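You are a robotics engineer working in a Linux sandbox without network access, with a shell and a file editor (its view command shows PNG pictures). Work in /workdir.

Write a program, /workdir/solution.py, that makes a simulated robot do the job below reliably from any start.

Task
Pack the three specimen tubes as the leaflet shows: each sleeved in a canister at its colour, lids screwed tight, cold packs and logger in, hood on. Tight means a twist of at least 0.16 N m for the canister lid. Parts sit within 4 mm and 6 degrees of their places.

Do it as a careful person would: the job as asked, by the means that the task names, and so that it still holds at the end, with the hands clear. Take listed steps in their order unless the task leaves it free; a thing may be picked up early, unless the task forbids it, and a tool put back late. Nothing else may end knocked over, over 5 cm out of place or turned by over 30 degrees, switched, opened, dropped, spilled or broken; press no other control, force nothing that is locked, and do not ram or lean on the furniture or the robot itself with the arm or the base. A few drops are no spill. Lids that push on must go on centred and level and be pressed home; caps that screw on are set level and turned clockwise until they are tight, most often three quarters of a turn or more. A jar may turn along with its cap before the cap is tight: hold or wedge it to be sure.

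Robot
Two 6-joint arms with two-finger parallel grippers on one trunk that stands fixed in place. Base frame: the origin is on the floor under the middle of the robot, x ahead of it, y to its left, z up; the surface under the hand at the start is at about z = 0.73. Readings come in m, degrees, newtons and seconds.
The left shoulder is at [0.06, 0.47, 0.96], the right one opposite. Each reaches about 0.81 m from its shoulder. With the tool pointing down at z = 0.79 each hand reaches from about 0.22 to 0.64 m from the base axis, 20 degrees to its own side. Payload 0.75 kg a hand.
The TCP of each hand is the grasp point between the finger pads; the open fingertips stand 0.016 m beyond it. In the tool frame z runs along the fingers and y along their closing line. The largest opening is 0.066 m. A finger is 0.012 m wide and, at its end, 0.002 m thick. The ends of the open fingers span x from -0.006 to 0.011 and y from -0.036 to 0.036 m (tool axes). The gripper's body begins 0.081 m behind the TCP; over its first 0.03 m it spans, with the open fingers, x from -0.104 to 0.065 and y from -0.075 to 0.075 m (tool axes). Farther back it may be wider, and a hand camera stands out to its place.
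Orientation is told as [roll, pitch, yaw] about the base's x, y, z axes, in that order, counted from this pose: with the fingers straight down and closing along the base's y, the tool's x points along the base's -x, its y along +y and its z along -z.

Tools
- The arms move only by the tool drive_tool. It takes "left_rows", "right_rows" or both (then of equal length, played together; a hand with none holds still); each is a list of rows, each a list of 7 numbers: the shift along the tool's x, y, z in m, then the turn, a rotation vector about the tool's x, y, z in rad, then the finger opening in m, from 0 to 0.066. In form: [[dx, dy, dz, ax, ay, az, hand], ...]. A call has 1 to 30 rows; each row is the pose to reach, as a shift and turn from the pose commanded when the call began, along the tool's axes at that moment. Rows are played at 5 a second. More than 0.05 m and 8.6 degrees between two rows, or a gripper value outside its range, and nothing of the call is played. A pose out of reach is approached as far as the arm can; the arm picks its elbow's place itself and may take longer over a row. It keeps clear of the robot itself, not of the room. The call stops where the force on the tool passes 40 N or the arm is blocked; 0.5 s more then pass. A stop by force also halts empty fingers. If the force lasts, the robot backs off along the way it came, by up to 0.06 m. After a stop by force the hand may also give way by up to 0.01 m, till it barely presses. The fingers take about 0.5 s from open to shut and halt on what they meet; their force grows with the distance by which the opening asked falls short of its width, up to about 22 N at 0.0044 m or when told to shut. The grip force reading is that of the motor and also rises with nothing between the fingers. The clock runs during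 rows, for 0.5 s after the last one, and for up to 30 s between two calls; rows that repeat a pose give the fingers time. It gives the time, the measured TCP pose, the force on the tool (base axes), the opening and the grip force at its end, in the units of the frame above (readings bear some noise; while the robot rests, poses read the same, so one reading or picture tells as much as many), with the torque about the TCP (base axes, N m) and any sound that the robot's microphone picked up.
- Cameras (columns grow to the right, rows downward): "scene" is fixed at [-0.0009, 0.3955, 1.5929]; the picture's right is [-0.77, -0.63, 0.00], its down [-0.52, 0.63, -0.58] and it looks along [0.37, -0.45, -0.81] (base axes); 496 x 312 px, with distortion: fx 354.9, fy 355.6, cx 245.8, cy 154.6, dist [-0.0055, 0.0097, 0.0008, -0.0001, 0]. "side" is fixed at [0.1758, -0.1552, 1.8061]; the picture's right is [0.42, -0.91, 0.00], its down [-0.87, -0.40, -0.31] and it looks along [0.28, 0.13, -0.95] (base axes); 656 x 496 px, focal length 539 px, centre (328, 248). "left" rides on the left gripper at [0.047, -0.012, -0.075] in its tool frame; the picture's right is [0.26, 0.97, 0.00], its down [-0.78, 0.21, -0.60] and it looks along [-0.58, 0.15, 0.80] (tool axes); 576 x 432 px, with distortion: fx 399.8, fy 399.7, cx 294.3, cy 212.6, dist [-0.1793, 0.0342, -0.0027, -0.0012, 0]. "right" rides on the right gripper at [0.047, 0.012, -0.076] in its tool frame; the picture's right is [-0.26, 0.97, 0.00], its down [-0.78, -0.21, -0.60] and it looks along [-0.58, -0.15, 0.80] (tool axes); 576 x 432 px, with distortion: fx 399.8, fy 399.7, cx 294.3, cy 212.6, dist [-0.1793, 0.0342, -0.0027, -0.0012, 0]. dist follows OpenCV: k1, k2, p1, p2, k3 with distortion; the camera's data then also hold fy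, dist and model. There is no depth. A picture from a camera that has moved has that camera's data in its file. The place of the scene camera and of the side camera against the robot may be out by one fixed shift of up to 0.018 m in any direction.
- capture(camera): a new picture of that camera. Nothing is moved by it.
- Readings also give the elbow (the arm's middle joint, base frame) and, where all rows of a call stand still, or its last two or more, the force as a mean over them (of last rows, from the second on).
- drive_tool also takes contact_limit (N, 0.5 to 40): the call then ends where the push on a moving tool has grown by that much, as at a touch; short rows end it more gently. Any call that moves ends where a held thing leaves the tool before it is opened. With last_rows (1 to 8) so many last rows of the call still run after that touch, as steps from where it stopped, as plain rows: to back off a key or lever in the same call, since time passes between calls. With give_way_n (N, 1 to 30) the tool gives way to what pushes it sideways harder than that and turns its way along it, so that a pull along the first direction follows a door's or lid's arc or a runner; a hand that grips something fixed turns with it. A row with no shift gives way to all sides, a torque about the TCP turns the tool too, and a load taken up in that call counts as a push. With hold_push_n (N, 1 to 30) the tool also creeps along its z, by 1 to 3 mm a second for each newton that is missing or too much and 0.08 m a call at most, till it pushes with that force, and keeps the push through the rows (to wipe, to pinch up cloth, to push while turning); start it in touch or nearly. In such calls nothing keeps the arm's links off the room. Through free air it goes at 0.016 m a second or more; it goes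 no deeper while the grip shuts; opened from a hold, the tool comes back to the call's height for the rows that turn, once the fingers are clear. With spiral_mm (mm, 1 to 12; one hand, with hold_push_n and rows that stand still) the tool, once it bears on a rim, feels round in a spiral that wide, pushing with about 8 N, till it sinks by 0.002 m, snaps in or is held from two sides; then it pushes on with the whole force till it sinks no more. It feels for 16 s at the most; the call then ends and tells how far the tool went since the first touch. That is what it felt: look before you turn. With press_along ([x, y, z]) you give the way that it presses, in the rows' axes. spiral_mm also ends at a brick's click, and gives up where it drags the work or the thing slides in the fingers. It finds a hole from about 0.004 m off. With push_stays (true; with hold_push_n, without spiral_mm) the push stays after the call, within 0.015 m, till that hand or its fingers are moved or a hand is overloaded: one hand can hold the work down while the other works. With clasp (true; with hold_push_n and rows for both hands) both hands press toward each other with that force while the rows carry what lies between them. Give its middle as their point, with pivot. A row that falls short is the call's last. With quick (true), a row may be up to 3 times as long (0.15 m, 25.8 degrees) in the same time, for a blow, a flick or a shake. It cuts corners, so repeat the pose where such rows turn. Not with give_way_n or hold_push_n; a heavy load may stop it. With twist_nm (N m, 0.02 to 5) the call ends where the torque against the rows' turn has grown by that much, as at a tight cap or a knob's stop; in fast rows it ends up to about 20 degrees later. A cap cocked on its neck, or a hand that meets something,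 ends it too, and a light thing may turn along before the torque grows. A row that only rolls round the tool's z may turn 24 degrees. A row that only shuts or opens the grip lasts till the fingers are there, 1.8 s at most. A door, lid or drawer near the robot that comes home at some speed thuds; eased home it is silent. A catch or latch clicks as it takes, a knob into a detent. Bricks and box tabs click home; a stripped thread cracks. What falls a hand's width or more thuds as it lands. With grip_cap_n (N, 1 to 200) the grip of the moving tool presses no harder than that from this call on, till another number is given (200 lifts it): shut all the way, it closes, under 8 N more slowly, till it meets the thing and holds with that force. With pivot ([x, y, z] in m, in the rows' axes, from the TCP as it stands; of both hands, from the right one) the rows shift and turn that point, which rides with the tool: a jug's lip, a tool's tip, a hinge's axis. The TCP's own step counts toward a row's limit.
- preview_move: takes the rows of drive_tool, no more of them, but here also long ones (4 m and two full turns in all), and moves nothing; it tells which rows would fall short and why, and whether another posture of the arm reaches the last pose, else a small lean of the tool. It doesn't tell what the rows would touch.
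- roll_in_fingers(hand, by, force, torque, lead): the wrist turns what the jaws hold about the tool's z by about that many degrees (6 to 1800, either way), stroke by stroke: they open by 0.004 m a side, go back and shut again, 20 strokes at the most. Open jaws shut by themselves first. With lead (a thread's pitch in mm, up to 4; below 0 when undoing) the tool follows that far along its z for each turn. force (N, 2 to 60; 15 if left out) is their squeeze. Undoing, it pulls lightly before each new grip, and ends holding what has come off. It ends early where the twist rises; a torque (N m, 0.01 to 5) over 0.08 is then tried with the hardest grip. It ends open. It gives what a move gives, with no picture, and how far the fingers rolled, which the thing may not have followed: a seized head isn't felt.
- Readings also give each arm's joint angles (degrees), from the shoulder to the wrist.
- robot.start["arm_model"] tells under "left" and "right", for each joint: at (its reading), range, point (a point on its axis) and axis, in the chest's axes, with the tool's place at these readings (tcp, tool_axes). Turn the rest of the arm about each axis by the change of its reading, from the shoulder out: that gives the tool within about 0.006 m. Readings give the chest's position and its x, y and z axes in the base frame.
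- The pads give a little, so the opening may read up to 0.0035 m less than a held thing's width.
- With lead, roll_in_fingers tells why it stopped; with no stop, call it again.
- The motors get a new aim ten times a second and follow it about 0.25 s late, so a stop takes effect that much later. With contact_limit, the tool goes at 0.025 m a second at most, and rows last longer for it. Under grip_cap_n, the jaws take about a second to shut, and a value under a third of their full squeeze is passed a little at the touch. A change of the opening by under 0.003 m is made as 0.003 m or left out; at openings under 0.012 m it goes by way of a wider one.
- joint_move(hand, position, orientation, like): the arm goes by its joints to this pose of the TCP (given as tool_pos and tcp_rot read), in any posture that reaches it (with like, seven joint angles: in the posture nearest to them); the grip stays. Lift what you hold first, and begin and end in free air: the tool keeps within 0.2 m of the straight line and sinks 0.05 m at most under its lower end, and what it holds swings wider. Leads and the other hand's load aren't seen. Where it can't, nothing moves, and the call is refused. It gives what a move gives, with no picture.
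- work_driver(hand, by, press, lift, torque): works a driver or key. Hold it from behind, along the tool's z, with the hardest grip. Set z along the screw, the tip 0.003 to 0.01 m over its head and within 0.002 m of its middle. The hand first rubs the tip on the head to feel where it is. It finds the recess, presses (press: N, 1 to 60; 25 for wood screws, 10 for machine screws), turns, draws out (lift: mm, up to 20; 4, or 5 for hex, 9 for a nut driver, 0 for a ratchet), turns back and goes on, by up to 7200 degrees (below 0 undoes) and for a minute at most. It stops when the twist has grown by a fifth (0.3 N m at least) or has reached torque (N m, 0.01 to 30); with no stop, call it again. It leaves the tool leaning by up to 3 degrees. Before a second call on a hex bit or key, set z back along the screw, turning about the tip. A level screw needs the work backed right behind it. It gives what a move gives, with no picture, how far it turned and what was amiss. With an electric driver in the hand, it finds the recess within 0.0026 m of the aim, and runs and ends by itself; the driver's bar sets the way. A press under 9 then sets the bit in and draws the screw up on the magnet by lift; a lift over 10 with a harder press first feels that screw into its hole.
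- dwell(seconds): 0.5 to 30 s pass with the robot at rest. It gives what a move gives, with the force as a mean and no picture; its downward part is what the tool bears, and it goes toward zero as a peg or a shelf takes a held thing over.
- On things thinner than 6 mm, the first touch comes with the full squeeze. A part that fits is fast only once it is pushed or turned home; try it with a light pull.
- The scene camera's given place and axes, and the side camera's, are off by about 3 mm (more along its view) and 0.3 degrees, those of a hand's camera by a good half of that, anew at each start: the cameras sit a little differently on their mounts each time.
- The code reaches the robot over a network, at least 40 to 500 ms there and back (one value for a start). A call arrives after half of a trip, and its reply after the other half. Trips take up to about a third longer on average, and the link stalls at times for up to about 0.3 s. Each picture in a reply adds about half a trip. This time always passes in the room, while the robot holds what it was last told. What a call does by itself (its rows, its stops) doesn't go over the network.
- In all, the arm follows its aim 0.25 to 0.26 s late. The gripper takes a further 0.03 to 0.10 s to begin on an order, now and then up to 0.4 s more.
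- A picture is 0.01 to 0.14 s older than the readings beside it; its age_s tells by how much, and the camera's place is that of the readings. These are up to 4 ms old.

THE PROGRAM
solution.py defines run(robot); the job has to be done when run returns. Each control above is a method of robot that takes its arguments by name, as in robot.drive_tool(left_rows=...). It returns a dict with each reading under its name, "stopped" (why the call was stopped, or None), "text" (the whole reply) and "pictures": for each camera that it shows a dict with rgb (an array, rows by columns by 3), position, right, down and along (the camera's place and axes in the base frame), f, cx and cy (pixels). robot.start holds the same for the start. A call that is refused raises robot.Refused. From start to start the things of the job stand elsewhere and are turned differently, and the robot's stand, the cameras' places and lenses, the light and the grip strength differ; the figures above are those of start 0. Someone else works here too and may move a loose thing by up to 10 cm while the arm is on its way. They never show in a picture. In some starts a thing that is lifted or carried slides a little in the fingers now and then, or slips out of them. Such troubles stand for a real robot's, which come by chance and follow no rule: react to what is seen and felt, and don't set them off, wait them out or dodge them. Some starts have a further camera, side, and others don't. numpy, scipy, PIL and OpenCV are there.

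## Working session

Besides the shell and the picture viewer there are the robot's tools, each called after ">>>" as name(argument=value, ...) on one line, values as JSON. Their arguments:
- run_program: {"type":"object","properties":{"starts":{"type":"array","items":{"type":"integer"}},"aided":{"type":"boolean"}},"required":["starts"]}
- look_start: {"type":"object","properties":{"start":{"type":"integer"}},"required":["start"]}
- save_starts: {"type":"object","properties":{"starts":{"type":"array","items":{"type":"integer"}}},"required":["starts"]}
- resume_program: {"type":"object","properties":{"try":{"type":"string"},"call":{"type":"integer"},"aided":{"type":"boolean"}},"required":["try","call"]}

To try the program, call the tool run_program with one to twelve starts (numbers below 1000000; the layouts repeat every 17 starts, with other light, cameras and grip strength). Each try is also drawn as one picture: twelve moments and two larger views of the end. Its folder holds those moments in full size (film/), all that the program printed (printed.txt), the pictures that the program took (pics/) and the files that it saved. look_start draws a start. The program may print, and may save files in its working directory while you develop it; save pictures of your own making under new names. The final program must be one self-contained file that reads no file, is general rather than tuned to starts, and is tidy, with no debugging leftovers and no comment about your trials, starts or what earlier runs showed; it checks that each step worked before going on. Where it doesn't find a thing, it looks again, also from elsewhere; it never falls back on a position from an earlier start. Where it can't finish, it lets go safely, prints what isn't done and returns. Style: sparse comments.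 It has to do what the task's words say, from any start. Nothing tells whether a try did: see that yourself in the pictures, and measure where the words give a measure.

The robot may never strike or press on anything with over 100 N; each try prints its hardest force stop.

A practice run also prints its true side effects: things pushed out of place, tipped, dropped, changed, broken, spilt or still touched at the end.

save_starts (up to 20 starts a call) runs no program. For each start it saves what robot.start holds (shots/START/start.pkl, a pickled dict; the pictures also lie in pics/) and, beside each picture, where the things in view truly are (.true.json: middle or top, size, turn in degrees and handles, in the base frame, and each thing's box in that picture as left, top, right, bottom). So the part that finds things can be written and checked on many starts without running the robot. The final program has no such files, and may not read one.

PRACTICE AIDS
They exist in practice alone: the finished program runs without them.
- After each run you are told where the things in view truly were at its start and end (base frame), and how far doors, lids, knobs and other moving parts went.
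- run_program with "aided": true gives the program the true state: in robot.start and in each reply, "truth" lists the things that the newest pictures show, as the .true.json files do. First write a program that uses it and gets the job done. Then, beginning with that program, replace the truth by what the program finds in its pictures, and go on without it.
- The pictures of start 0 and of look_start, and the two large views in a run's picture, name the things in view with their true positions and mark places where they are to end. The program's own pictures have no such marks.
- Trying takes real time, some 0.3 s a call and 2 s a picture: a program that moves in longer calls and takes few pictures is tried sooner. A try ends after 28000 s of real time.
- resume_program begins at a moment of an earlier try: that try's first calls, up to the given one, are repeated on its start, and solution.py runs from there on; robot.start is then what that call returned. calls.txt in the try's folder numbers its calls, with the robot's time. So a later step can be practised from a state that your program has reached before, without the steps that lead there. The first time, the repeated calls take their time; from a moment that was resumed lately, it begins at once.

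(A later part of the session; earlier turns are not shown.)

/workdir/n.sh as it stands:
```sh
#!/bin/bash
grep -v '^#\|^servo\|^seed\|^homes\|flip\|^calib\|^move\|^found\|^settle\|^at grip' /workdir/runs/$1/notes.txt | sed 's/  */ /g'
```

>>> run_program(starts=[76,77,78,79,80,81,82,83,84,86,87,88])

```text
start 76: the program ran to its end; ended at 1819 s after 669 calls; force stops 0; side effects: none; picture: runs/023_start76/film.png
truly, at the start (base frame, m): square canister middle [0.455, 0.4, 0.771], turned -90.0 degrees; absorbent sleeve middle [0.518, 0.503, 0.747], turned 175.0 degrees; red capped specimen tube middle [0.61, 0.32, 0.786], turned -90.0 degrees; square canister middle [0.466, 0.309, 0.771], turned -74.0 degrees; absorbent sleeve middle [0.533, 0.349, 0.776], turned 157.0 degrees; yellow capped specimen tube middle [0.61, 0.24, 0.786], turned -90.0 degrees; square canister middle [0.429, 0.222, 0.771], turned -22.0 degrees; absorbent sleeve middle [0.542, 0.214, 0.776], turned 136.0 degrees; green capped specimen tube middle [0.61, 0.4, 0.786], turned -90.0 degrees; slim cold pack middle [0.316, -0.311, 0.771], turned 103.0 degrees; slim cold pack middle [0.27, -0.185, 0.739], turned 94.0 degrees; slim cold pack middle [0.408, -0.313, 0.775], turned -90.0 degrees; slim cold pack middle [0.408, -0.197, 0.775], turned -90.0 degrees; temperature logger middle [0.35, -0.03, 0.776], turned -90.0 degrees; shipper hood middle [0.545, -0.265, 0.801], turned -90.0 degrees; canister lid middle [0.36, 0.417, 0.763], turned 160.0 degrees
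truly, at the end (base frame, m): square canister middle [0.505, 0.109, 0.787], turned -89.0 degrees; absorbent sleeve middle [0.506, 0.107, 0.796], turned 150.0 degrees; red capped specimen tube middle [0.505, 0.107, 0.808], turned -134.0 degrees; square canister middle [0.505, 0.031, 0.787], turned -90.0 degrees; absorbent sleeve middle [0.505, 0.03, 0.796], turned 145.0 degrees; yellow capped specimen tube middle [0.506, 0.029, 0.808], turned -121.0 degrees; square canister middle [0.504, -0.048, 0.787], turned 180.0 degrees; absorbent sleeve middle [0.505, -0.049, 0.796], turned 91.0 degrees; green capped specimen tube middle [0.506, -0.049, 0.808], turned -147.0 degrees; slim cold pack middle [0.448, -0.032, 0.787], turned 89.0 degrees; slim cold pack middle [0.448, 0.093, 0.787], turned -90.0 degrees; slim cold pack middle [0.562, -0.032, 0.787], turned -89.0 degrees; slim cold pack middle [0.563, 0.092, 0.787], turned -90.0 degrees; shipper hood middle [0.505, 0.031, 0.837], turned -91.0 degrees; canister lid middle [0.505, 0.109, 0.832], turned 99.0 degrees; canister lid middle [0.504, -0.048, 0.832], turned 112.0 degrees
Packed: all steps are done.
cpu 267 setbacks 0

start 77: the program ran to its end; ended at 1991 s after 698 calls; force stops 0; side effects: none; picture: runs/023_start77/film.png
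truly, at the start (base frame, m): square canister middle [0.471, 0.305, 0.771], turned 24.0 degrees; absorbent sleeve middle [0.553, 0.311, 0.776], turned -36.0 degrees; red capped specimen tube middle [0.61, 0.22, 0.786], turned -90.0 degrees; square canister middle [0.455, 0.22, 0.771], turned -90.0 degrees; absorbent sleeve middle [0.522, 0.212, 0.776], turned -146.0 degrees; yellow capped specimen tube middle [0.61, 0.14, 0.786], turned -90.0 degrees; square canister middle [0.46, 0.11, 0.771], turned -32.0 degrees; absorbent sleeve middle [0.553, 0.109, 0.776], turned -38.0 degrees; green capped specimen tube middle [0.61, 0.3, 0.786], turned -90.0 degrees; slim cold pack middle [0.264, -0.432, 0.739], turned 76.0 degrees; slim cold pack middle [0.352, -0.297, 0.775], turned -90.0 degrees; slim cold pack middle [0.408, -0.413, 0.775], turned -90.0 degrees; slim cold pack middle [0.408, -0.297, 0.775], turned -90.0 degrees; temperature logger middle [0.35, -0.13, 0.776], turned -90.0 degrees; shipper hood middle [0.545, -0.365, 0.801], turned -90.0 degrees; canister lid middle [0.349, 0.327, 0.763], turned -141.0 degrees
truly, at the end (base frame, m): square canister middle [0.506, 0.009, 0.787], turned -89.0 degrees; absorbent sleeve middle [0.506, 0.009, 0.796], turned -65.0 degrees; red capped specimen tube middle [0.506, 0.01, 0.808], turned -98.0 degrees; square canister middle [0.506, -0.069, 0.787], turned 91.0 degrees; absorbent sleeve middle [0.507, -0.07, 0.796], turned 144.0 degrees; yellow capped specimen tube middle [0.506, -0.07, 0.808], turned -72.0 degrees; square canister middle [0.506, -0.147, 0.787], turned -89.0 degrees; absorbent sleeve middle [0.507, -0.147, 0.796], turned -79.0 degrees; green capped specimen tube middle [0.507, -0.148, 0.808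], turned 153.0 degrees; slim cold pack middle [0.449, -0.006, 0.787], turned -90.0 degrees; slim cold pack middle [0.563, -0.007, 0.787], turned 90.0 degrees; slim cold pack middle [0.448, -0.132, 0.787], turned -90.0 degrees; slim cold pack middle [0.563, -0.132, 0.787], turned -90.0 degrees; temperature logger middle [0.449, -0.07, 0.788], turned -90.0 degrees; shipper hood middle [0.506, -0.07, 0.837], turned -90.0 degrees; canister lid middle [0.506, 0.009, 0.832], turned 144.0 degrees
Packed: all steps are done.
cpu 306 setbacks 1

start 78: the program ran to its end; ended at 1557 s after 630 calls; force stops 0; side effects: none; picture: runs/023_start78/film.png
truly, at the start (base frame, m): square canister middle [0.461, 0.37, 0.771], turned 142.0 degrees; absorbent sleeve middle [0.535, 0.35, 0.776], turned -90.0 degrees; red capped specimen tube middle [0.61, 0.27, 0.786], turned -90.0 degrees; square canister middle [0.438, 0.287, 0.771], turned -112.0 degrees; absorbent sleeve middle [0.535, 0.27, 0.776], turned -90.0 degrees; yellow capped specimen tube middle [0.61, 0.19, 0.786], turned -90.0 degrees; square canister middle [0.455, 0.19, 0.771], turned -90.0 degrees; absorbent sleeve middle [0.552, 0.215, 0.776], turned -121.0 degrees; green capped specimen tube middle [0.61, 0.35, 0.786], turned -90.0 degrees; slim cold pack middle [0.321, -0.424, 0.771], turned 126.0 degrees; slim cold pack middle [0.316, -0.252, 0.771], turned -79.0 degrees; slim cold pack middle [0.408, -0.363, 0.775], turned -90.0 degrees; slim cold pack middle [0.408, -0.247, 0.775], turned -90.0 degrees; temperature logger middle [0.35, -0.08, 0.776], turned -90.0 degrees; shipper hood middle [0.545, -0.315, 0.801], turned -90.0 degrees; canister lid middle [0.348, 0.359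, 0.763], turned 56.0 degrees
truly, at the end (base frame, m): square canister middle [0.505, 0.058, 0.787], turned 180.0 degrees; absorbent sleeve middle [0.504, 0.058, 0.796], turned -120.0 degrees; red capped specimen tube middle [0.503, 0.059, 0.808], turned -119.0 degrees; square canister middle [0.505, -0.02, 0.787], turned -90.0 degrees; absorbent sleeve middle [0.504, -0.02, 0.796], turned -91.0 degrees; yellow capped specimen tube middle [0.503, -0.02, 0.808], turned -107.0 degrees; square canister middle [0.504, -0.098, 0.787], turned 89.0 degrees; absorbent sleeve middle [0.505, -0.098, 0.796], turned 175.0 degrees; green capped specimen tube middle [0.505, -0.098, 0.808], turned -60.0 degrees; slim cold pack middle [0.447, -0.084, 0.787], turned -90.0 degrees; slim cold pack middle [0.561, -0.085, 0.787], turned 90.0 degrees; slim cold pack middle [0.448, 0.043, 0.787], turned -90.0 degrees; slim cold pack middle [0.563, 0.042, 0.787], turned -90.0 degrees; shipper hood middle [0.505, -0.021, 0.837], turned -90.0 degrees; canister lid middle [0.505, 0.058, 0.832], turned 85.0 degrees; canister lid middle [0.505, -0.02, 0.832], turned -60.0 degrees
Packed: all steps are done.
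cpu 214 setbacks 0

start 79: the program ran to its end; ended at 1830 s after 681 calls; force stops 0; side effects: none; picture: runs/023_start79/film.png
truly, at the start (base frame, m): square canister middle [0.505, 0.3, 0.771], turned -90.0 degrees; absorbent sleeve middle [0.58, 0.348, 0.776], turned 3.0 degrees; red capped specimen tube middle [0.66, 0.22, 0.786], turned -90.0 degrees; square canister middle [0.505, 0.22, 0.771], turned -90.0 degrees; absorbent sleeve middle [0.567, 0.216, 0.776], turned 13.0 degrees; yellow capped specimen tube middle [0.66, 0.14, 0.786], turned -90.0 degrees; square canister middle [0.511, 0.148, 0.771], turned -4.0 degrees; absorbent sleeve middle [0.578, 0.162, 0.776], turned -2.0 degrees; green capped specimen tube middle [0.66, 0.3, 0.786], turned -90.0 degrees; slim cold pack middle [0.415, -0.516, 0.763], turned 175.0 degrees; slim cold pack middle [0.402, -0.297, 0.775], turned -90.0 degrees; slim cold pack middle [0.458, -0.413, 0.775], turned -90.0 degrees; slim cold pack middle [0.458, -0.297, 0.775], turned -90.0 degrees; temperature logger middle [0.4, -0.13, 0.776], turned -90.0 degrees; shipper hood middle [0.595, -0.365, 0.801], turned -90.0 degrees; canister lid middle [0.363, 0.29, 0.763], turned 80.0 degrees
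truly, at the end (base frame, m): square canister middle [0.556, 0.009, 0.787], turned -179.0 degrees; absorbent sleeve middle [0.556, 0.009, 0.796], turned 7.0 degrees; red capped specimen tube middle [0.556, 0.009, 0.808], turned -104.0 degrees; square canister middle [0.556, -0.069, 0.787], turned 91.0 degrees; absorbent sleeve middle [0.555, -0.069, 0.796], turned 74.0 degrees; yellow capped specimen tube middle [0.555, -0.07, 0.808], turned -67.0 degrees; square canister middle [0.556, -0.148, 0.787], turned 180.0 degrees; absorbent sleeve middle [0.556, -0.149, 0.796], turned -47.0 degrees; green capped specimen tube middle [0.556, -0.15, 0.808], turned -164.0 degrees; slim cold pack middle [0.498, -0.132, 0.787], turned -90.0 degrees; slim cold pack middle [0.614, -0.006, 0.787], turned 90.0 degrees; slim cold pack middle [0.613, -0.133, 0.787], turned -90.0 degrees; slim cold pack middle [0.5, -0.007, 0.787], turned -90.0 degrees; temperature logger middle [0.499, -0.069, 0.788], turned -90.0 degrees; shipper hood middle [0.556, -0.07, 0.837], turned -90.0 degrees; canister lid middle [0.556, 0.009, 0.832], turned 141.0 degrees
Packed: all steps are done.
cpu 199 setbacks 0

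start 80: the program ran to its end; ended at 1750 s after 667 calls; force stops 0; side effects: none; picture: runs/023_start80/film.png
truly, at the start (base frame, m): square canister middle [0.482, 0.44, 0.771], turned -153.0 degrees; absorbent sleeve middle [0.593, 0.502, 0.748], turned -3.0 degrees; red capped specimen tube middle [0.61, 0.32, 0.786], turned -90.0 degrees; square canister middle [0.455, 0.32, 0.771], turned -90.0 degrees; absorbent sleeve middle [0.535, 0.32, 0.776], turned -90.0 degrees; yellow capped specimen tube middle [0.61, 0.24, 0.786], turned -90.0 degrees; square canister middle [0.457, 0.213, 0.771], turned -134.0 degrees; absorbent sleeve middle [0.548, 0.227, 0.776], turned 88.0 degrees; green capped specimen tube middle [0.61, 0.4, 0.786], turned -90.0 degrees; slim cold pack middle [0.377, -0.447, 0.739], turned 28.0 degrees; slim cold pack middle [0.352, -0.197, 0.775], turned -90.0 degrees; slim cold pack middle [0.408, -0.313, 0.775], turned -90.0 degrees; slim cold pack middle [0.408, -0.197, 0.775], turned -90.0 degrees; temperature logger middle [0.35, -0.03, 0.776], turned -90.0 degrees; shipper hood middle [0.545, -0.265, 0.801], turned -90.0 degrees; canister lid middle [0.375, 0.432, 0.763], turned 22.0 degrees
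truly, at the end (base frame, m): square canister middle [0.505, 0.109, 0.787], turned -180.0 degrees; absorbent sleeve middle [0.506, 0.108, 0.796], turned -19.0 degrees; red capped specimen tube middle [0.506, 0.108, 0.808], turned -119.0 degrees; square canister middle [0.505, 0.031, 0.787], turned -90.0 degrees; absorbent sleeve middle [0.505, 0.03, 0.796], turned -109.0 degrees; yellow capped specimen tube middle [0.506, 0.029, 0.808], turned -107.0 degrees; square canister middle [0.505, -0.048, 0.787], turned 90.0 degrees; absorbent sleeve middle [0.506, -0.048, 0.796], turned 41.0 degrees; green capped specimen tube middle [0.507, -0.048, 0.808], turned -151.0 degrees; slim cold pack middle [0.448, 0.094, 0.787], turned 90.0 degrees; slim cold pack middle [0.447, -0.033, 0.787], turned -91.0 degrees; slim cold pack middle [0.562, -0.033, 0.787], turned -91.0 degrees; slim cold pack middle [0.562, 0.094, 0.787], turned 90.0 degrees; temperature logger middle [0.447, 0.032, 0.788], turned -90.0 degrees; shipper hood middle [0.505, 0.03, 0.837], turned -91.0 degrees; canister lid middle [0.505, 0.109, 0.832], turned -21.0 degrees
Packed: all steps are done.
cpu 266 setbacks 1

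start 81: the program ran to its end; ended at 1664 s after 651 calls; force stops 0; side effects: none; picture: runs/023_start81/film.png
truly, at the start (base frame, m): square canister middle [0.455, 0.3, 0.771], turned -90.0 degrees; absorbent sleeve middle [0.549, 0.284, 0.776], turned -170.0 degrees; red capped specimen tube middle [0.61, 0.22, 0.786], turned -90.0 degrees; square canister middle [0.462, 0.21, 0.771], turned -43.0 degrees; absorbent sleeve middle [0.535, 0.22, 0.776], turned -90.0 degrees; yellow capped specimen tube middle [0.61, 0.14, 0.786], turned -90.0 degrees; square canister middle [0.455, 0.14, 0.771], turned -90.0 degrees; absorbent sleeve middle [0.54, 0.115, 0.776], turned -160.0 degrees; green capped specimen tube middle [0.61, 0.3, 0.786], turned -90.0 degrees; slim cold pack middle [0.352, -0.413, 0.775], turned -90.0 degrees; slim cold pack middle [0.352, -0.297, 0.775], turned -90.0 degrees; slim cold pack middle [0.408, -0.413, 0.775], turned -90.0 degrees; slim cold pack middle [0.408, -0.297, 0.775], turned -90.0 degrees; temperature logger middle [0.35, -0.13, 0.776], turned -90.0 degrees; shipper hood middle [0.545, -0.365, 0.801], turned -90.0 degrees; canister lid middle [0.353, 0.3, 0.763], turned 159.0 degrees
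truly, at the end (base frame, m): square canister middle [0.505, 0.009, 0.787], turned -90.0 degrees; absorbent sleeve middle [0.505, 0.008, 0.796], turned 176.0 degrees; red capped specimen tube middle [0.506, 0.008, 0.808], turned -112.0 degrees; square canister middle [0.505, -0.07, 0.787], turned -90.0 degrees; absorbent sleeve middle [0.505, -0.07, 0.796], turned -90.0 degrees; yellow capped specimen tube middle [0.505, -0.07, 0.808], turned -77.0 degrees; square canister middle [0.505, -0.149, 0.787], turned 180.0 degrees; absorbent sleeve middle [0.505, -0.148, 0.796], turned 140.0 degrees; green capped specimen tube middle [0.504, -0.148, 0.808], turned -60.0 degrees; slim cold pack middle [0.563, -0.134, 0.787], turned 90.0 degrees; slim cold pack middle [0.449, -0.007, 0.787], turned -90.0 degrees; slim cold pack middle [0.563, -0.008, 0.787], turned 90.0 degrees; slim cold pack middle [0.448, -0.133, 0.787], turned -90.0 degrees; temperature logger middle [0.448, -0.07, 0.788], turned -90.0 degrees; shipper hood middle [0.505, -0.071, 0.837], turned -90.0 degrees; canister lid middle [0.505, 0.009, 0.832], turned -155.0 degrees
Packed: all steps are done.
cpu 232 setbacks 0

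start 82: the program ran to its end; ended at 1842 s after 651 calls; force stops 1, the hardest at 40 N; side effects: none; picture: runs/023_start82/film.png
truly, at the start (base frame, m): square canister middle [0.467, 0.384, 0.771], turned -64.0 degrees; absorbent sleeve middle [0.543, 0.399, 0.776], turned 66.0 degrees; red capped specimen tube middle [0.61, 0.27, 0.786], turned -90.0 degrees; square canister middle [0.464, 0.262, 0.771], turned 11.0 degrees; absorbent sleeve middle [0.567, 0.304, 0.776], turned 88.0 degrees; yellow capped specimen tube middle [0.61, 0.19, 0.786], turned -90.0 degrees; square canister middle [0.458, 0.168, 0.771], turned 58.0 degrees; absorbent sleeve middle [0.531, 0.176, 0.776], turned 153.0 degrees; green capped specimen tube middle [0.61, 0.35, 0.786], turned -90.0 degrees; slim cold pack middle [0.32, -0.494, 0.742], turned 135.0 degrees; slim cold pack middle [0.311, -0.299, 0.771], turned -88.0 degrees; slim cold pack middle [0.408, -0.363, 0.775], turned -90.0 degrees; slim cold pack middle [0.408, -0.247, 0.775], turned -90.0 degrees; temperature logger middle [0.35, -0.08, 0.776], turned -90.0 degrees; shipper hood middle [0.545, -0.315, 0.801], turned -90.0 degrees; canister lid middle [0.366, 0.416, 0.761], turned 171.0 degrees
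truly, at the end (base frame, m): square canister middle [0.505, 0.058, 0.787], turned -91.0 degrees; absorbent sleeve middle [0.506, 0.058, 0.796], turned 66.0 degrees; red capped specimen tube middle [0.506, 0.059, 0.808], turned -89.0 degrees; square canister middle [0.506, -0.02, 0.787], turned 180.0 degrees; absorbent sleeve middle [0.506, -0.02, 0.796], turned 73.0 degrees; yellow capped specimen tube middle [0.506, -0.021, 0.808], turned -102.0 degrees; square canister middle [0.505, -0.098, 0.787], turned -89.0 degrees; absorbent sleeve middle [0.505, -0.098, 0.796], turned 82.0 degrees; green capped specimen tube middle [0.505, -0.097, 0.808], turned 138.0 degrees; slim cold pack middle [0.448, 0.043, 0.787], turned 91.0 degrees; slim cold pack middle [0.447, -0.082, 0.787], turned -90.0 degrees; slim cold pack middle [0.562, -0.083, 0.787], turned -90.0 degrees; slim cold pack middle [0.561, 0.043, 0.787], turned -90.0 degrees; temperature logger middle [0.448, -0.02, 0.788], turned -90.0 degrees; shipper hood middle [0.506, -0.02, 0.837], turned -90.0 degrees; canister lid middle [0.505, 0.058, 0.832], turned 81.0 degrees
Packed: all steps are done.
cpu 222 setbacks 4

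start 83: the program ran to its end; ended at 1867 s after 731 calls; force stops 0; side effects: none; picture: runs/023_start83/film.png
truly, at the start (base frame, m): square canister middle [0.518, 0.403, 0.771], turned -99.0 degrees; absorbent sleeve middle [0.588, 0.335, 0.776], turned -61.0 degrees; red capped specimen tube middle [0.66, 0.27, 0.786], turned -90.0 degrees; square canister middle [0.505, 0.27, 0.771], turned -90.0 degrees; absorbent sleeve middle [0.585, 0.27, 0.776], turned -90.0 degrees; yellow capped specimen tube middle [0.66, 0.19, 0.786], turned -90.0 degrees; square canister middle [0.505, 0.19, 0.771], turned -90.0 degrees; absorbent sleeve middle [0.562, 0.176, 0.776], turned -164.0 degrees; green capped specimen tube middle [0.66, 0.35, 0.786], turned -90.0 degrees; slim cold pack middle [0.376, -0.495, 0.742], turned 145.0 degrees; slim cold pack middle [0.402, -0.247, 0.775], turned -90.0 degrees; slim cold pack middle [0.458, -0.363, 0.775], turned -90.0 degrees; slim cold pack middle [0.458, -0.247, 0.775], turned -90.0 degrees; temperature logger middle [0.4, -0.08, 0.776], turned -90.0 degrees; shipper hood middle [0.595, -0.315, 0.801], turned -90.0 degrees; canister lid middle [0.369, 0.391, 0.763], turned -108.0 degrees
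truly, at the end (base frame, m): square canister middle [0.556, 0.057, 0.787], turned -1.0 degrees; absorbent sleeve middle [0.556, 0.057, 0.796], turned -93.0 degrees; red capped specimen tube middle [0.557, 0.056, 0.808], turned -106.0 degrees; square canister middle [0.556, -0.02, 0.787], turned 90.0 degrees; absorbent sleeve middle [0.555, -0.019, 0.796], turned -149.0 degrees; yellow capped specimen tube middle [0.555, -0.019, 0.808], turned -119.0 degrees; square canister middle [0.556, -0.099, 0.787], turned 90.0 degrees; absorbent sleeve middle [0.556, -0.1, 0.796], turned 151.0 degrees; green capped specimen tube middle [0.556, -0.101, 0.808], turned -60.0 degrees; slim cold pack middle [0.499, 0.043, 0.787], turned 90.0 degrees; slim cold pack middle [0.498, -0.084, 0.787], turned -90.0 degrees; slim cold pack middle [0.613, 0.042, 0.787], turned 90.0 degrees; slim cold pack middle [0.612, -0.083, 0.787], turned 90.0 degrees; temperature logger middle [0.499, -0.02, 0.788], turned -90.0 degrees; shipper hood middle [0.555, -0.021, 0.837], turned -90.0 degrees; canister lid middle [0.556, 0.057, 0.832], turned 161.0 degrees
Packed: all steps are done.
cpu 236 setbacks 1

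start 84: the program ran to its end; ended at 2372 s after 834 calls; force stops 0; side effects: none; picture: runs/023_start84/film.png
truly, at the start (base frame, m): square canister middle [0.505, 0.35, 0.771], turned -90.0 degrees; absorbent sleeve middle [0.57, 0.366, 0.776], turned -106.0 degrees; red capped specimen tube middle [0.66, 0.27, 0.786], turned -90.0 degrees; square canister middle [0.505, 0.27, 0.771], turned -90.0 degrees; absorbent sleeve middle [0.599, 0.26, 0.776], turned -59.0 degrees; yellow capped specimen tube middle [0.66, 0.19, 0.786], turned -90.0 degrees; square canister middle [0.505, 0.19, 0.771], turned -90.0 degrees; absorbent sleeve middle [0.566, 0.148, 0.776], turned 96.0 degrees; green capped specimen tube middle [0.66, 0.35, 0.786], turned -90.0 degrees; slim cold pack middle [0.402, -0.363, 0.775], turned -90.0 degrees; slim cold pack middle [0.402, -0.247, 0.775], turned -90.0 degrees; slim cold pack middle [0.458, -0.363, 0.775], turned -90.0 degrees; slim cold pack middle [0.458, -0.247, 0.775], turned -90.0 degrees; temperature logger middle [0.4, -0.08, 0.776], turned -90.0 degrees; shipper hood middle [0.595, -0.315, 0.801], turned -90.0 degrees; canister lid middle [0.42, 0.35, 0.763], turned -90.0 degrees
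truly, at the end (base frame, m): square canister middle [0.556, 0.058, 0.787], turned -90.0 degrees; absorbent sleeve middle [0.557, 0.058, 0.796], turned -123.0 degrees; red capped specimen tube middle [0.557, 0.057, 0.808], turned -104.0 degrees; square canister middle [0.556, -0.02, 0.787], turned -180.0 degrees; absorbent sleeve middle [0.555, -0.021, 0.796], turned -59.0 degrees; yellow capped specimen tube middle [0.555, -0.021, 0.808], turned -83.0 degrees; square canister middle [0.555, -0.099, 0.787], turned 90.0 degrees; absorbent sleeve middle [0.555, -0.099, 0.796], turned 55.0 degrees; green capped specimen tube middle [0.556, -0.1, 0.808], turned -54.0 degrees; slim cold pack middle [0.613, 0.042, 0.787], turned 89.0 degrees; slim cold pack middle [0.497, -0.083, 0.787], turned -91.0 degrees; slim cold pack middle [0.612, -0.083, 0.787], turned -90.0 degrees; slim cold pack middle [0.498, 0.043, 0.787], turned 90.0 degrees; temperature logger middle [0.498, -0.02, 0.788], turned -89.0 degrees; shipper hood middle [0.556, -0.02, 0.837], turned -91.0 degrees; canister lid middle [0.556, 0.058, 0.832], turned -74.0 degrees
Packed: all steps are done.
cpu 258 setbacks 2

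start 86: the program ran to its end; ended at 1827 s after 657 calls; force stops 0; side effects: none; picture: runs/023_start86/film.png
truly, at the start (base frame, m): square canister middle [0.5, 0.329, 0.767], turned 108.0 degrees; absorbent sleeve middle [0.535, 0.25, 0.776], turned -90.0 degrees; red capped specimen tube middle [0.61, 0.17, 0.786], turned -90.0 degrees; square canister middle [0.455, 0.17, 0.771], turned -90.0 degrees; absorbent sleeve middle [0.553, 0.168, 0.776], turned 4.0 degrees; yellow capped specimen tube middle [0.61, 0.09, 0.786], turned -90.0 degrees; square canister middle [0.464, 0.087, 0.771], turned 100.0 degrees; absorbent sleeve middle [0.552, 0.057, 0.776], turned -161.0 degrees; green capped specimen tube middle [0.61, 0.25, 0.786], turned -90.0 degrees; slim cold pack middle [0.271, -0.536, 0.739], turned -92.0 degrees; slim cold pack middle [0.352, -0.347, 0.775], turned -90.0 degrees; slim cold pack middle [0.408, -0.463, 0.775], turned -90.0 degrees; slim cold pack middle [0.408, -0.347, 0.775], turned -90.0 degrees; temperature logger middle [0.35, -0.18, 0.776], turned -90.0 degrees; shipper hood middle [0.545, -0.415, 0.801], turned -90.0 degrees; canister lid middle [0.403, 0.325, 0.76], turned -33.0 degrees
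truly, at the end (base frame, m): square canister middle [0.504, -0.042, 0.787], turned 90.0 degrees; absorbent sleeve middle [0.505, -0.042, 0.796], turned -69.0 degrees; red capped specimen tube middle [0.504, -0.042, 0.808], turned -103.0 degrees; square canister middle [0.505, -0.12, 0.787], turned 91.0 degrees; absorbent sleeve middle [0.505, -0.119, 0.796], turned -22.0 degrees; yellow capped specimen tube middle [0.505, -0.119, 0.808], turned -86.0 degrees; square canister middle [0.504, -0.198, 0.787], turned -1.0 degrees; absorbent sleeve middle [0.503, -0.197, 0.796], turned 124.0 degrees; green capped specimen tube middle [0.503, -0.198, 0.808], turned -169.0 degrees; slim cold pack middle [0.448, -0.056, 0.787], turned 91.0 degrees; slim cold pack middle [0.561, -0.057, 0.787], turned -90.0 degrees; slim cold pack middle [0.447, -0.181, 0.787], turned 90.0 degrees; slim cold pack middle [0.561, -0.183, 0.787], turned -90.0 degrees; temperature logger middle [0.447, -0.119, 0.788], turned -90.0 degrees; shipper hood middle [0.504, -0.12, 0.837], turned -90.0 degrees; canister lid middle [0.504, -0.042, 0.832], turned 135.0 degrees
Packed: all steps are done.
cpu 290 setbacks 1

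start 87: the program ran to its end; ended at 1818 s after 728 calls; force stops 0; side effects: none; picture: runs/023_start87/film.png
truly, at the start (base frame, m): square canister middle [0.455, 0.25, 0.771], turned -90.0 degrees; absorbent sleeve middle [0.524, 0.282, 0.776], turned 12.0 degrees; red capped specimen tube middle [0.61, 0.17, 0.786], turned -90.0 degrees; square canister middle [0.455, 0.17, 0.771], turned -90.0 degrees; absorbent sleeve middle [0.535, 0.17, 0.776], turned -90.0 degrees; yellow capped specimen tube middle [0.61, 0.09, 0.786], turned -90.0 degrees; square canister middle [0.471, 0.058, 0.771], turned 119.0 degrees; absorbent sleeve middle [0.56, 0.055, 0.776], turned 43.0 degrees; green capped specimen tube middle [0.61, 0.25, 0.786], turned -90.0 degrees; slim cold pack middle [0.348, -0.599, 0.739], turned -3.0 degrees; slim cold pack middle [0.352, -0.347, 0.775], turned -90.0 degrees; slim cold pack middle [0.408, -0.463, 0.775], turned -90.0 degrees; slim cold pack middle [0.408, -0.347, 0.775], turned -90.0 degrees; temperature logger middle [0.35, -0.18, 0.776], turned -90.0 degrees; shipper hood middle [0.545, -0.415, 0.801], turned -90.0 degrees; canister lid middle [0.371, 0.282, 0.763], turned 151.0 degrees
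truly, at the end (base frame, m): square canister middle [0.505, -0.042, 0.787], turned 92.0 degrees; absorbent sleeve middle [0.505, -0.043, 0.796], turned -33.0 degrees; red capped specimen tube middle [0.504, -0.043, 0.808], turned -121.0 degrees; square canister middle [0.505, -0.12, 0.787], turned 89.0 degrees; absorbent sleeve middle [0.506, -0.119, 0.796], turned -97.0 degrees; yellow capped specimen tube middle [0.505, -0.12, 0.808], turned -77.0 degrees; square canister middle [0.506, -0.198, 0.787], turned 92.0 degrees; absorbent sleeve middle [0.506, -0.199, 0.796], turned -35.0 degrees; green capped specimen tube middle [0.506, -0.198, 0.808], turned -163.0 degrees; slim cold pack middle [0.449, -0.057, 0.787], turned -90.0 degrees; slim cold pack middle [0.448, -0.184, 0.787], turned -91.0 degrees; slim cold pack middle [0.563, -0.182, 0.787], turned -90.0 degrees; slim cold pack middle [0.561, -0.057, 0.787], turned -90.0 degrees; temperature logger middle [0.448, -0.12, 0.788], turned -89.0 degrees; shipper hood middle [0.505, -0.121, 0.837], turned -90.0 degrees; canister lid middle [0.505, -0.042, 0.832], turned -13.0 degrees
Packed: all steps are done.
cpu 276 setbacks 4

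start 88: the program ran to its end; ended at 2060 s after 690 calls; force stops 0; side effects: none; picture: runs/023_start88/film.png
truly, at the start (base frame, m): square canister middle [0.462, 0.318, 0.769], turned 161.0 degrees; absorbent sleeve middle [0.562, 0.362, 0.747], turned 177.0 degrees; red capped specimen tube middle [0.61, 0.17, 0.786], turned -90.0 degrees; square canister middle [0.437, 0.205, 0.771], turned -73.0 degrees; absorbent sleeve middle [0.505, 0.216, 0.776], turned -26.0 degrees; yellow capped specimen tube middle [0.61, 0.09, 0.786], turned -90.0 degrees; square canister middle [0.457, 0.123, 0.771], turned 124.0 degrees; absorbent sleeve middle [0.535, 0.09, 0.776], turned -90.0 degrees; green capped specimen tube middle [0.61, 0.25, 0.786], turned -90.0 degrees; slim cold pack middle [0.408, -0.599, 0.739], turned -157.0 degrees; slim cold pack middle [0.352, -0.347, 0.775], turned -90.0 degrees; slim cold pack middle [0.408, -0.463, 0.775], turned -90.0 degrees; slim cold pack middle [0.408, -0.347, 0.775], turned -90.0 degrees; temperature logger middle [0.35, -0.18, 0.776], turned -90.0 degrees; shipper hood middle [0.545, -0.415, 0.801], turned -90.0 degrees; canister lid middle [0.329, 0.273, 0.763], turned 132.0 degrees
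truly, at the end (base frame, m): square canister middle [0.504, -0.042, 0.787], turned 0.0 degrees; absorbent sleeve middle [0.504, -0.041, 0.796], turned 107.0 degrees; red capped specimen tube middle [0.503, -0.041, 0.808], turned -117.0 degrees; square canister middle [0.505, -0.12, 0.787], turned 89.0 degrees; absorbent sleeve middle [0.506, -0.121, 0.796], turned -100.0 degrees; yellow capped specimen tube middle [0.505, -0.12, 0.808], turned -95.0 degrees; square canister middle [0.504, -0.199, 0.787], turned 1.0 degrees; absorbent sleeve middle [0.505, -0.198, 0.796], turned -124.0 degrees; green capped specimen tube middle [0.505, -0.197, 0.808], turned -165.0 degrees; slim cold pack middle [0.446, -0.057, 0.787], turned -90.0 degrees; slim cold pack middle [0.56, -0.185, 0.787], turned -90.0 degrees; slim cold pack middle [0.447, -0.183, 0.787], turned 90.0 degrees; slim cold pack middle [0.561, -0.058, 0.787], turned -90.0 degrees; temperature logger middle [0.447, -0.121, 0.788], turned -90.0 degrees; shipper hood middle [0.503, -0.122, 0.837], turned -90.0 degrees; canister lid middle [0.504, -0.042, 0.832], turned -105.0 degrees
Packed: all steps are done.
cpu 320 setbacks 2
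```

```bash
cd /workdir && for n in 76 77 78 79 80 81 82 83 84 86 87 88; do echo "== $n"; grep -h "SETBACK\|^gone\|^press\|^shove\|^rake\|left again" runs/023_start$n/notes.txt | cut -c1-220; done; ls runs/023_start76
```

```text
== 76
== 77
left again canister 0.51 437 [-0.4  0.6 -1.5  0.5  0.   0.3]
SETBACK the lid is no longer where it was 
shove [11.63 -3.06 -0.  ] right 0.066 (-272.5 -323.1 25.3 | yaw 150.0 tilt 160.0) [19.4 -5.1  0.   0.   0.   0. ]
shove [ 9.94 -2.16 -0.  ] right 0.066 (-271.4 -327.3 25.1 | yaw 150.0 tilt 160.0) [17.8 -3.9  0.   0.   0.   0. ]
== 78
== 79
left again canister 0.55 476 [ 0.1  0.1 -1.1  0.2 -0.2  0.5]
== 80
SETBACK the hood does not go in 
== 81
== 82
left again canister 0.45 483 [-0.2  0.5 -1.1 -0.3 -1.1 -0.7]
SETBACK the lid is the other way round 
SETBACK the lid is the other way round 
shove [-11.33 -11.3   -0.  ] right 0.0 (-141.6 -438.4 26.6 | yaw 165.2 tilt 170.0) [-20.5 -20.5   0.    0.    0.    0. ]
SETBACK stopped in row 11 (right hand): the force on the tool passed its limit at 40 N (the readings are from after the stop); the commanded pose is now the measured one 
SETBACK the left hand is off its course 
== 83
SETBACK the canister is no longer where it was 
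shove [-7.01 -9.74  0.  ] right 0.066 (-179.2 -430.9 28.0 | yaw 74.1 tilt 160.0) [-12.3 -17.    0.    0.    0.    0. ]
== 84
SETBACK the hood does not go in 
SETBACK the hood does not go in 
== 86
left again canister 0.55 471 [-0.2  0.4 -1.   0.1  0.   0.2]
SETBACK the lid is no longer where it was 
== 87
SETBACK the canister does not go in 
SETBACK the left hand is off its course 
SETBACK the left hand is off its course 
SETBACK out of the right arm's reach 
== 88
SETBACK the canister is no longer where it was 
SETBACK stopped in row 7 (right hand): the held thing left the tool; the commanded pose is now the measured one 
calls.txt
film
film.png
log.pkl
notes.txt
pics
printed.txt
solution.py
```

View /workdir/runs/023_start82/film.png

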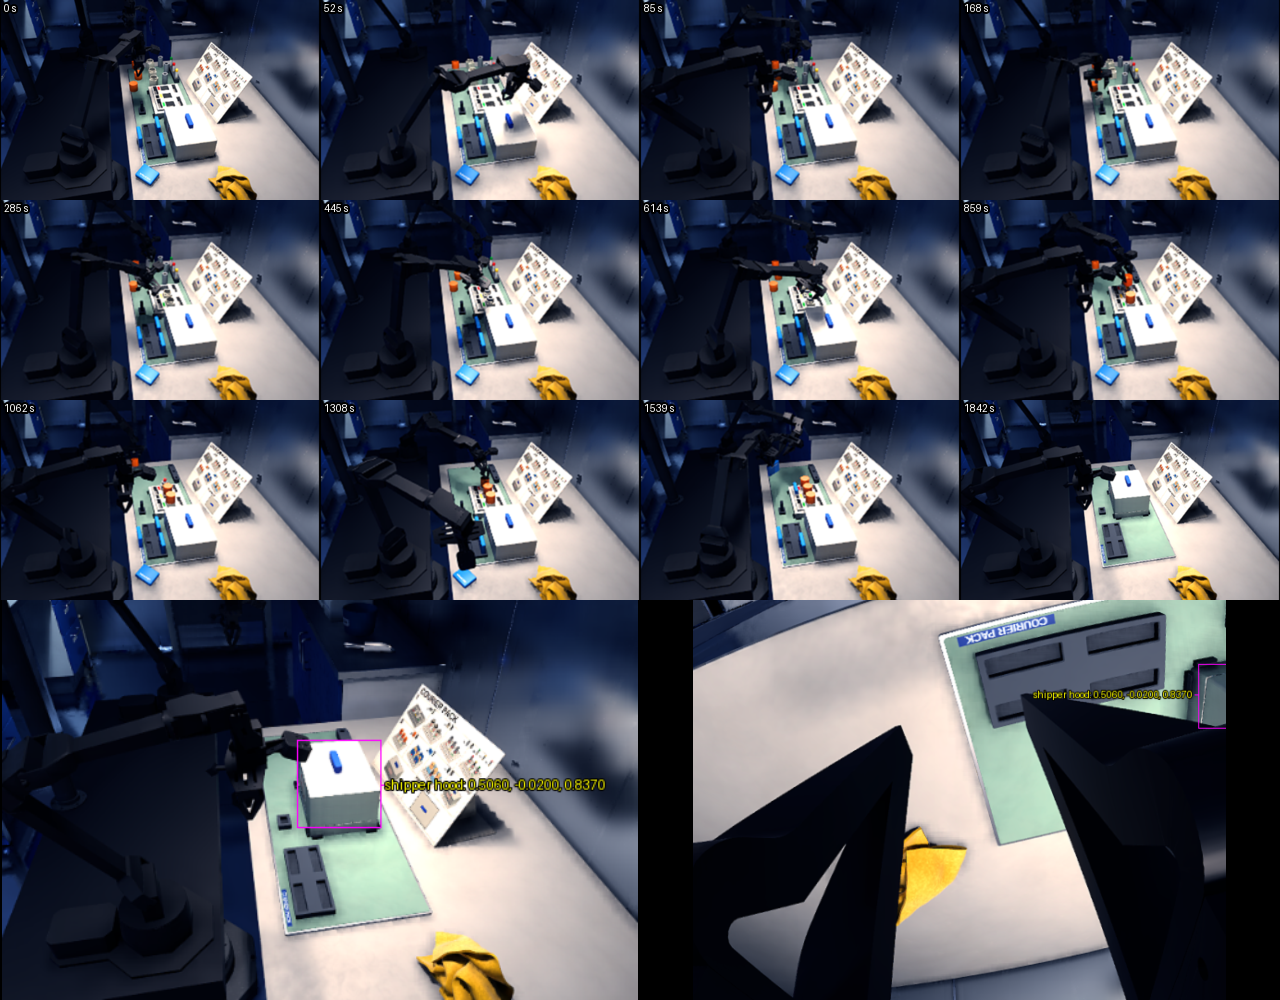

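```bash
cd /workdir && ./n.sh 023_start82 | grep -n "" | sed -n '/STEP cold packs/,/STEP logger/p' | grep -v "orient" | cut -c1-230 | head -70; grep -n -B8 -A3 "off its course" runs/023_start82/notes.txt | cut -c1-200
```

```text
208:STEP cold packs in
209:shove [-11.33 -11.3 -0. ] right 0.0 (-141.6 -438.4 26.6 | yaw 165.2 tilt 170.0) [-20.5 -20.5 0. 0. 0. 0. ]
210:lose cold pack (-185.4 -475.2 9.3 | yaw -45.1 tilt 90.2)
211:below cold pack []
213:plan cold pack 6.2 meet
214:pick cold pack right 0.65 185 [-0.1 0.2 0.6 -0.3 0.1 -0. ] (-199.3 -482.5 9.6 | yaw -57.7 tilt 89.7) tilt 7
215:straddle [4.2, 1.4]
216:grasp cold pack 64.9
217:measure cold pack 1 0.64 276 [ 1.1 -1.6 7.1 -6.5 10. -0.8] (-198.1 -485.3 35.3 | yaw -58.7 tilt 77.4)
219:plan cold pack 5.6 held meet
220:measure cold pack 2 0.54 376 [-0.2 0.1 -0.1 -0.5 -0.2 -0. ] (-185.5 81.5 235.0 | yaw -168.4 tilt 60.8)
222:grasp cold pack 17.3
223: unwedge [-0.2 3.5 -3.6] [ 0.5 -1.3 2. ] 0.0173 None
224: gave -1 [0.1 0.4 0.4]
225: gave -1 [0.1 0.4 0.4]
226: gave -1 [0.1 0.4 0.4]
227:SETBACK stopped in row 11 (right hand): the force on the tool passed its limit at 40 N (the readings are from after the stop); the commanded pose is now the measured one 
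228:plan cold pack 1.3 held goal
229:SETBACK the left hand is off its course 
230:plan cold pack 1.3 held goal
231:put cold pack left 2 (-57.0 63.0 61.0 | yaw -90.0 tilt 0.0) rise 4 tilt 42
232:measure cold pack 2 0.67 182 [-0.1 -0.1 -1.8 2.6 -0.9 -0.2] (-58.9 63.5 104.1 | yaw -90.1 tilt 2.7)
234: down to 22 miss [-0.72 -0.83 0.69] [ 2.9 -1.7 -2.1] None
235: down to 4 miss [-0.34 -0.16 -0.37] [ 0. -1.3 -0.3] None
236:left cold pack 0.69 136 [ 0.2 -0.3 0.3 -0.6 -0.8 -0. ]
237:plan cold pack 6.1 meet
238:pick cold pack right 0.53 75 [-0.4 0.2 0.2 0.3 0. -0.3] (-97.3 -227.0 45.2 | yaw -90.3 tilt 0.3) tilt 14
239:grasp cold pack 17.3
240:measure cold pack 1 0.32 93 [-1.8 -2.6 -1.5 -2.3 0.1 1.1] (-100.5 -229.5 72.7 | yaw -89.1 tilt 2.0)
241:plan cold pack 5.1 held meet
242:measure cold pack 2 0.55 144 [-1.5 -0.7 0.2 -1.1 0.5 -0.2] (-177.2 90.9 205.9 | yaw -140.1 tilt 2.9)
244:grasp cold pack 17.3
245: gave 45 [-1.3 -3.1 -3.3]
246:measure cold pack 2 0.66 136 [ 0.1 -0.8 -0.6 1.9 -5.1 -0.3] (-177.5 90.2 205.6 | yaw -140.0 tilt 8.3)
248:plan cold pack 1.5 held goal
249:put cold pack left 2 (57.0 63.0 57.0 | yaw -90.0 tilt 0.0) rise 0 tilt 61
250:measure cold pack 2 0.73 120 [-0.3 0.6 -0.7 -3.9 0.9 0.6] (54.7 63.1 102.5 | yaw -89.2 tilt 3.8)
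252: down to 22 miss [-0.39 -1.09 0.07] [-2.3 0. -0.6] None
253: down to 0 miss [-0.31 -1.01 0.06] [-3.4 2.1 -1.1] None
254:left cold pack 0.7 104 [-0.3 0.1 -0.4 0.2 -0.8 -0.3]
255:plan cold pack 5.8 goal
256:pick cold pack right 0.65 46 [-0.5 -0.8 0.1 -0. -0. 0.3] (-97.2 -344.0 45.0 | yaw -89.7 tilt 0.1) tilt 28
257:grasp cold pack 17.3
258:measure cold pack 1 0.71 41 [ 0.1 1.1 0.2 0.1 0. -0.1] (-97.6 -344.0 73.8 | yaw -89.8 tilt 0.0)
260:plan cold pack 2.5 held goal
261:put cold pack right 2 (57.0 -63.0 69.0 | yaw -90.0 tilt 0.0) rise 12 tilt 28
262:measure cold pack 2 0.75 131 [-0.3 -0.1 0.5 -0.4 -0. 0.1] (56.7 -62.9 107.8 | yaw -89.6 tilt 0.5)
264: down to 22 miss [ 0.81 -0.46 0. ] [-3.2 -1.6 -1.5] None
265: down to 12 miss [ 0.23 -0.42 -0.38] [ 2.5 1.5 -2.7] None
266:left cold pack 0.71 88 [ 0.2 -1.3 -0.9 0.7 0.3 0.3]
267:plan cold pack 3.0 goal
268:pick cold pack right 0.7 56 [-0.8 -0.3 -0. 0. -0.1 0.3] (-194.4 -279.7 41.0 | yaw 92.2 tilt 0.1) tilt 0
269:grasp cold pack 17.3
270:measure cold pack 1 0.61 41 [-0.4 0.1 0.1 0. -0. -0.2] (-197.3 -278.4 61.3 | yaw 92.0 tilt 0.3)
272:plan cold pack 2.4 held goal
273:put cold pack right 2 (-57.0 -63.0 81.0 | yaw 90.0 tilt 0.0) rise 24 tilt 0
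274:measure cold pack 2 0.54 157 [ 0.2 0.7 1. -0.1 -1. 0.2] (-58.1 -61.0 105.4 | yaw 90.3 tilt 0.8)
276: down to 24 miss [ 0.63 -0.82 0.18] [ 5.3 6.4 -1.2] None
277:left cold pack 0.65 150 [-0.3 0.6 0.5 -0.2 -0.7 -0.3]
278:STEP logger in
1131-  gave -1 [0.1 0.4 0.4]
1132-#517 drive_tool 
1133-SETBACK stopped in row 11 (right hand): the force on the tool passed its limit at 40 N (the readings are from after the stop); the commanded pose is now the measured one 
1134-#518 drive_tool 
1135-#519 drive_tool 
1136-plan cold pack 1.3 held goal
1137-move left 24 [-35.    34.05   0.35 -51.6   42.27 -82.7 ]
1138-#520 drive_tool 
1139:SETBACK the left hand is off its course 
1140-#521 drive_tool 
1141-#522 drive_tool 
1142-#523 drive_tool 
```

```bash
cd /workdir && grep -n -B14 -A6 "SETBACK" runs/023_start87/notes.txt | grep -v "orient\|#" | sed 's/  */ /g' | cut -c1-200 | head -120
```

```text
374- down to 0 miss [ -3.12 3.61 -10.8 ] [ 2.5 -5. 12.4] None
376-servo left [-0.05 -0.56 0.22 -0.19 -0.92 -0.1 ] [1. 1. 1. 1. 1. 1.] [ 0.9 -3.9 5.1 -1.2 -0.4 0.1]
377-settle left [-1.2 4.9 -5.1]
379-servo left [-0.04 -0.56 0.22 -0.19 -0.83 -0.09] [ 1. 1. -1. 1. 1. 1.] [ 0.8 -3.6 5.1 -1.1 -0.4 0.1]
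380-settle left [-1.1 4.5 -5.1]
382-servo left [-0.05 -0.4 -0.1 -0.15 -0.51 -0.11] [ 1. 1. -1. 1. 1. 1.] [ 0.7 -3.5 5. -1. -0.3 0.1]
383-settle left [-1. 4.3 -5. ]
385- down to 0 miss [-0.94 5.17 -9.78] [ 3.1 -7.3 12.3] None
387:SETBACK the canister does not go in 
389-plan canister 3.2 held spot
390-move left 5 [-61.74 60.41 -49.51 -2.5 71.94 27.58]
392-servo left [-0.02 0.19 0.31 -0.11 0.39 -0.3 ] [-0. 1. 1. -1. -1. 1.] [-2.1 2.6 -3.9 0.7 0.6 0.3]
393-put canister left 1 (-160.0 55.0 41.0 | yaw -90.0 tilt 0.0) rise 0 tilt 7
--
429-settle left [ 0.7 1.2 -1.1]
431- down to 0 miss [-0.17 2.98 -4.86] [-6.2 10.7 8.1] None
435-left canister 0.52 234 [ 2.3 4. -1.8 -2.8 -0.4 0.3]
436-move left 6 [-64.81 46.4 -44.96 9.34 92.86 30.66]
438-servo left [-0.15 0.21 0.71 0.03 -0.29 -0.21] [-1. -1. 1. 1. 1. 1.] [-1.8 0.9 -5.5 0.6 0.2 0. ]
440-move left 29 [ -71.43 51.37 -52.42 5.01 80.8 -101.45]
443:SETBACK the left hand is off its course 
445-plan canister 0.6 goal
447-move left 30 [-11.31 -29.33 23.81 0. 95.52 -11.31]
--
457-servo right [-0.02 0.11 -0.28 0.03 0.29 -0.01] [-1. 1. 1. 1. -1. -1.] [ 0.3 0.2 0.3 -0.1 0.1 -0. ]
458-at grip [ 0.3 0.2 0.3 -0.1 0.1 -0. ] [ 0.5 1.2 -0.9]
460-grasp canister 45.1
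463-measure canister 1 0.6 426 [-0.1 0.5 0.4 1.9 0.2 0.5] (-157.4 60.8 62.4 | yaw -89.4 tilt 0.8)
464-plan canister 0.3 held goal
465-move right 29 [ 37.14 52.99 -45.81 2.33 84.42 38.49]
468-servo right [ 0.02 -0.46 0.31 -0.06 0.23 -0.07] [-0. 1. 1. 0. -1. -1.] [-1. -0.8 3. -0.1 0. 0.1]
469-move left 23 [-46.1 34.07 -3.61 -61.45 31.11 7.68]
471:SETBACK the left hand is off its course 
474-plan canister 0.3 held goal
475-move right 2 [ 37.14 52.99 -45.81 2.33 84.42 38.49]
477-servo right [ 0.02 -0.2 0.92 -0.06 -0.67 0.16] [-0. 1. 1. 1. -1. 1.] [-0.9 -0.7 -2.7 -0.1 -0. -0.1]
--
1384-plan cold pack 7.8 held goal
1385-move right 32 [ 25.31 60.37 -51.91 45.2 70.57 -73.15]
1388-servo right [ 0.01 0.25 -0.01 0.01 -0.12 0.24] [-0. 1. 1. 1. -1. -1.] [-0. 0. -2.6 -0.1 0.3 -0.2]
1389-move left 24 [-54.73 40.01 -26.72 6.12 45.93 -62.25]
1391-servo left [ 0.18 0.45 -0.63 -0.48 0.68 0.43] [-1. 1. -1. 1. 1. 1.] [ 0.8 0.4 -1.9 0.3 0.5 -0. ]
1392-put cold pack right 2 (60.1 63.0 76.2 | yaw -90.0 tilt 7.0) rise 19 tilt 44
1395-measure cold pack 2 0.53 192 [ 1.9 5.2 4.3 11.3 -1.4 -1.3] (65.7 67.7 106.6 | yaw -91.5 tilt 12.7)
1397:SETBACK out of the right arm's reach 
1399-plan cold pack 3.5 held goal
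1400-move left 27 [-11.31 -29.33 23.81 0. 95.52 -11.31]
1402-servo left [ 0.24 -0.1 0.18 -0.19 -0.18 -0.13] [ 1. -1. 1. -1. 1. 1.] [-0.1 0.2 -0.6 -0.2 -0.1 0.4]
1403-move right 7 [ 29.34 55.9 -48.14 31.23 68.19 -68.02]
```

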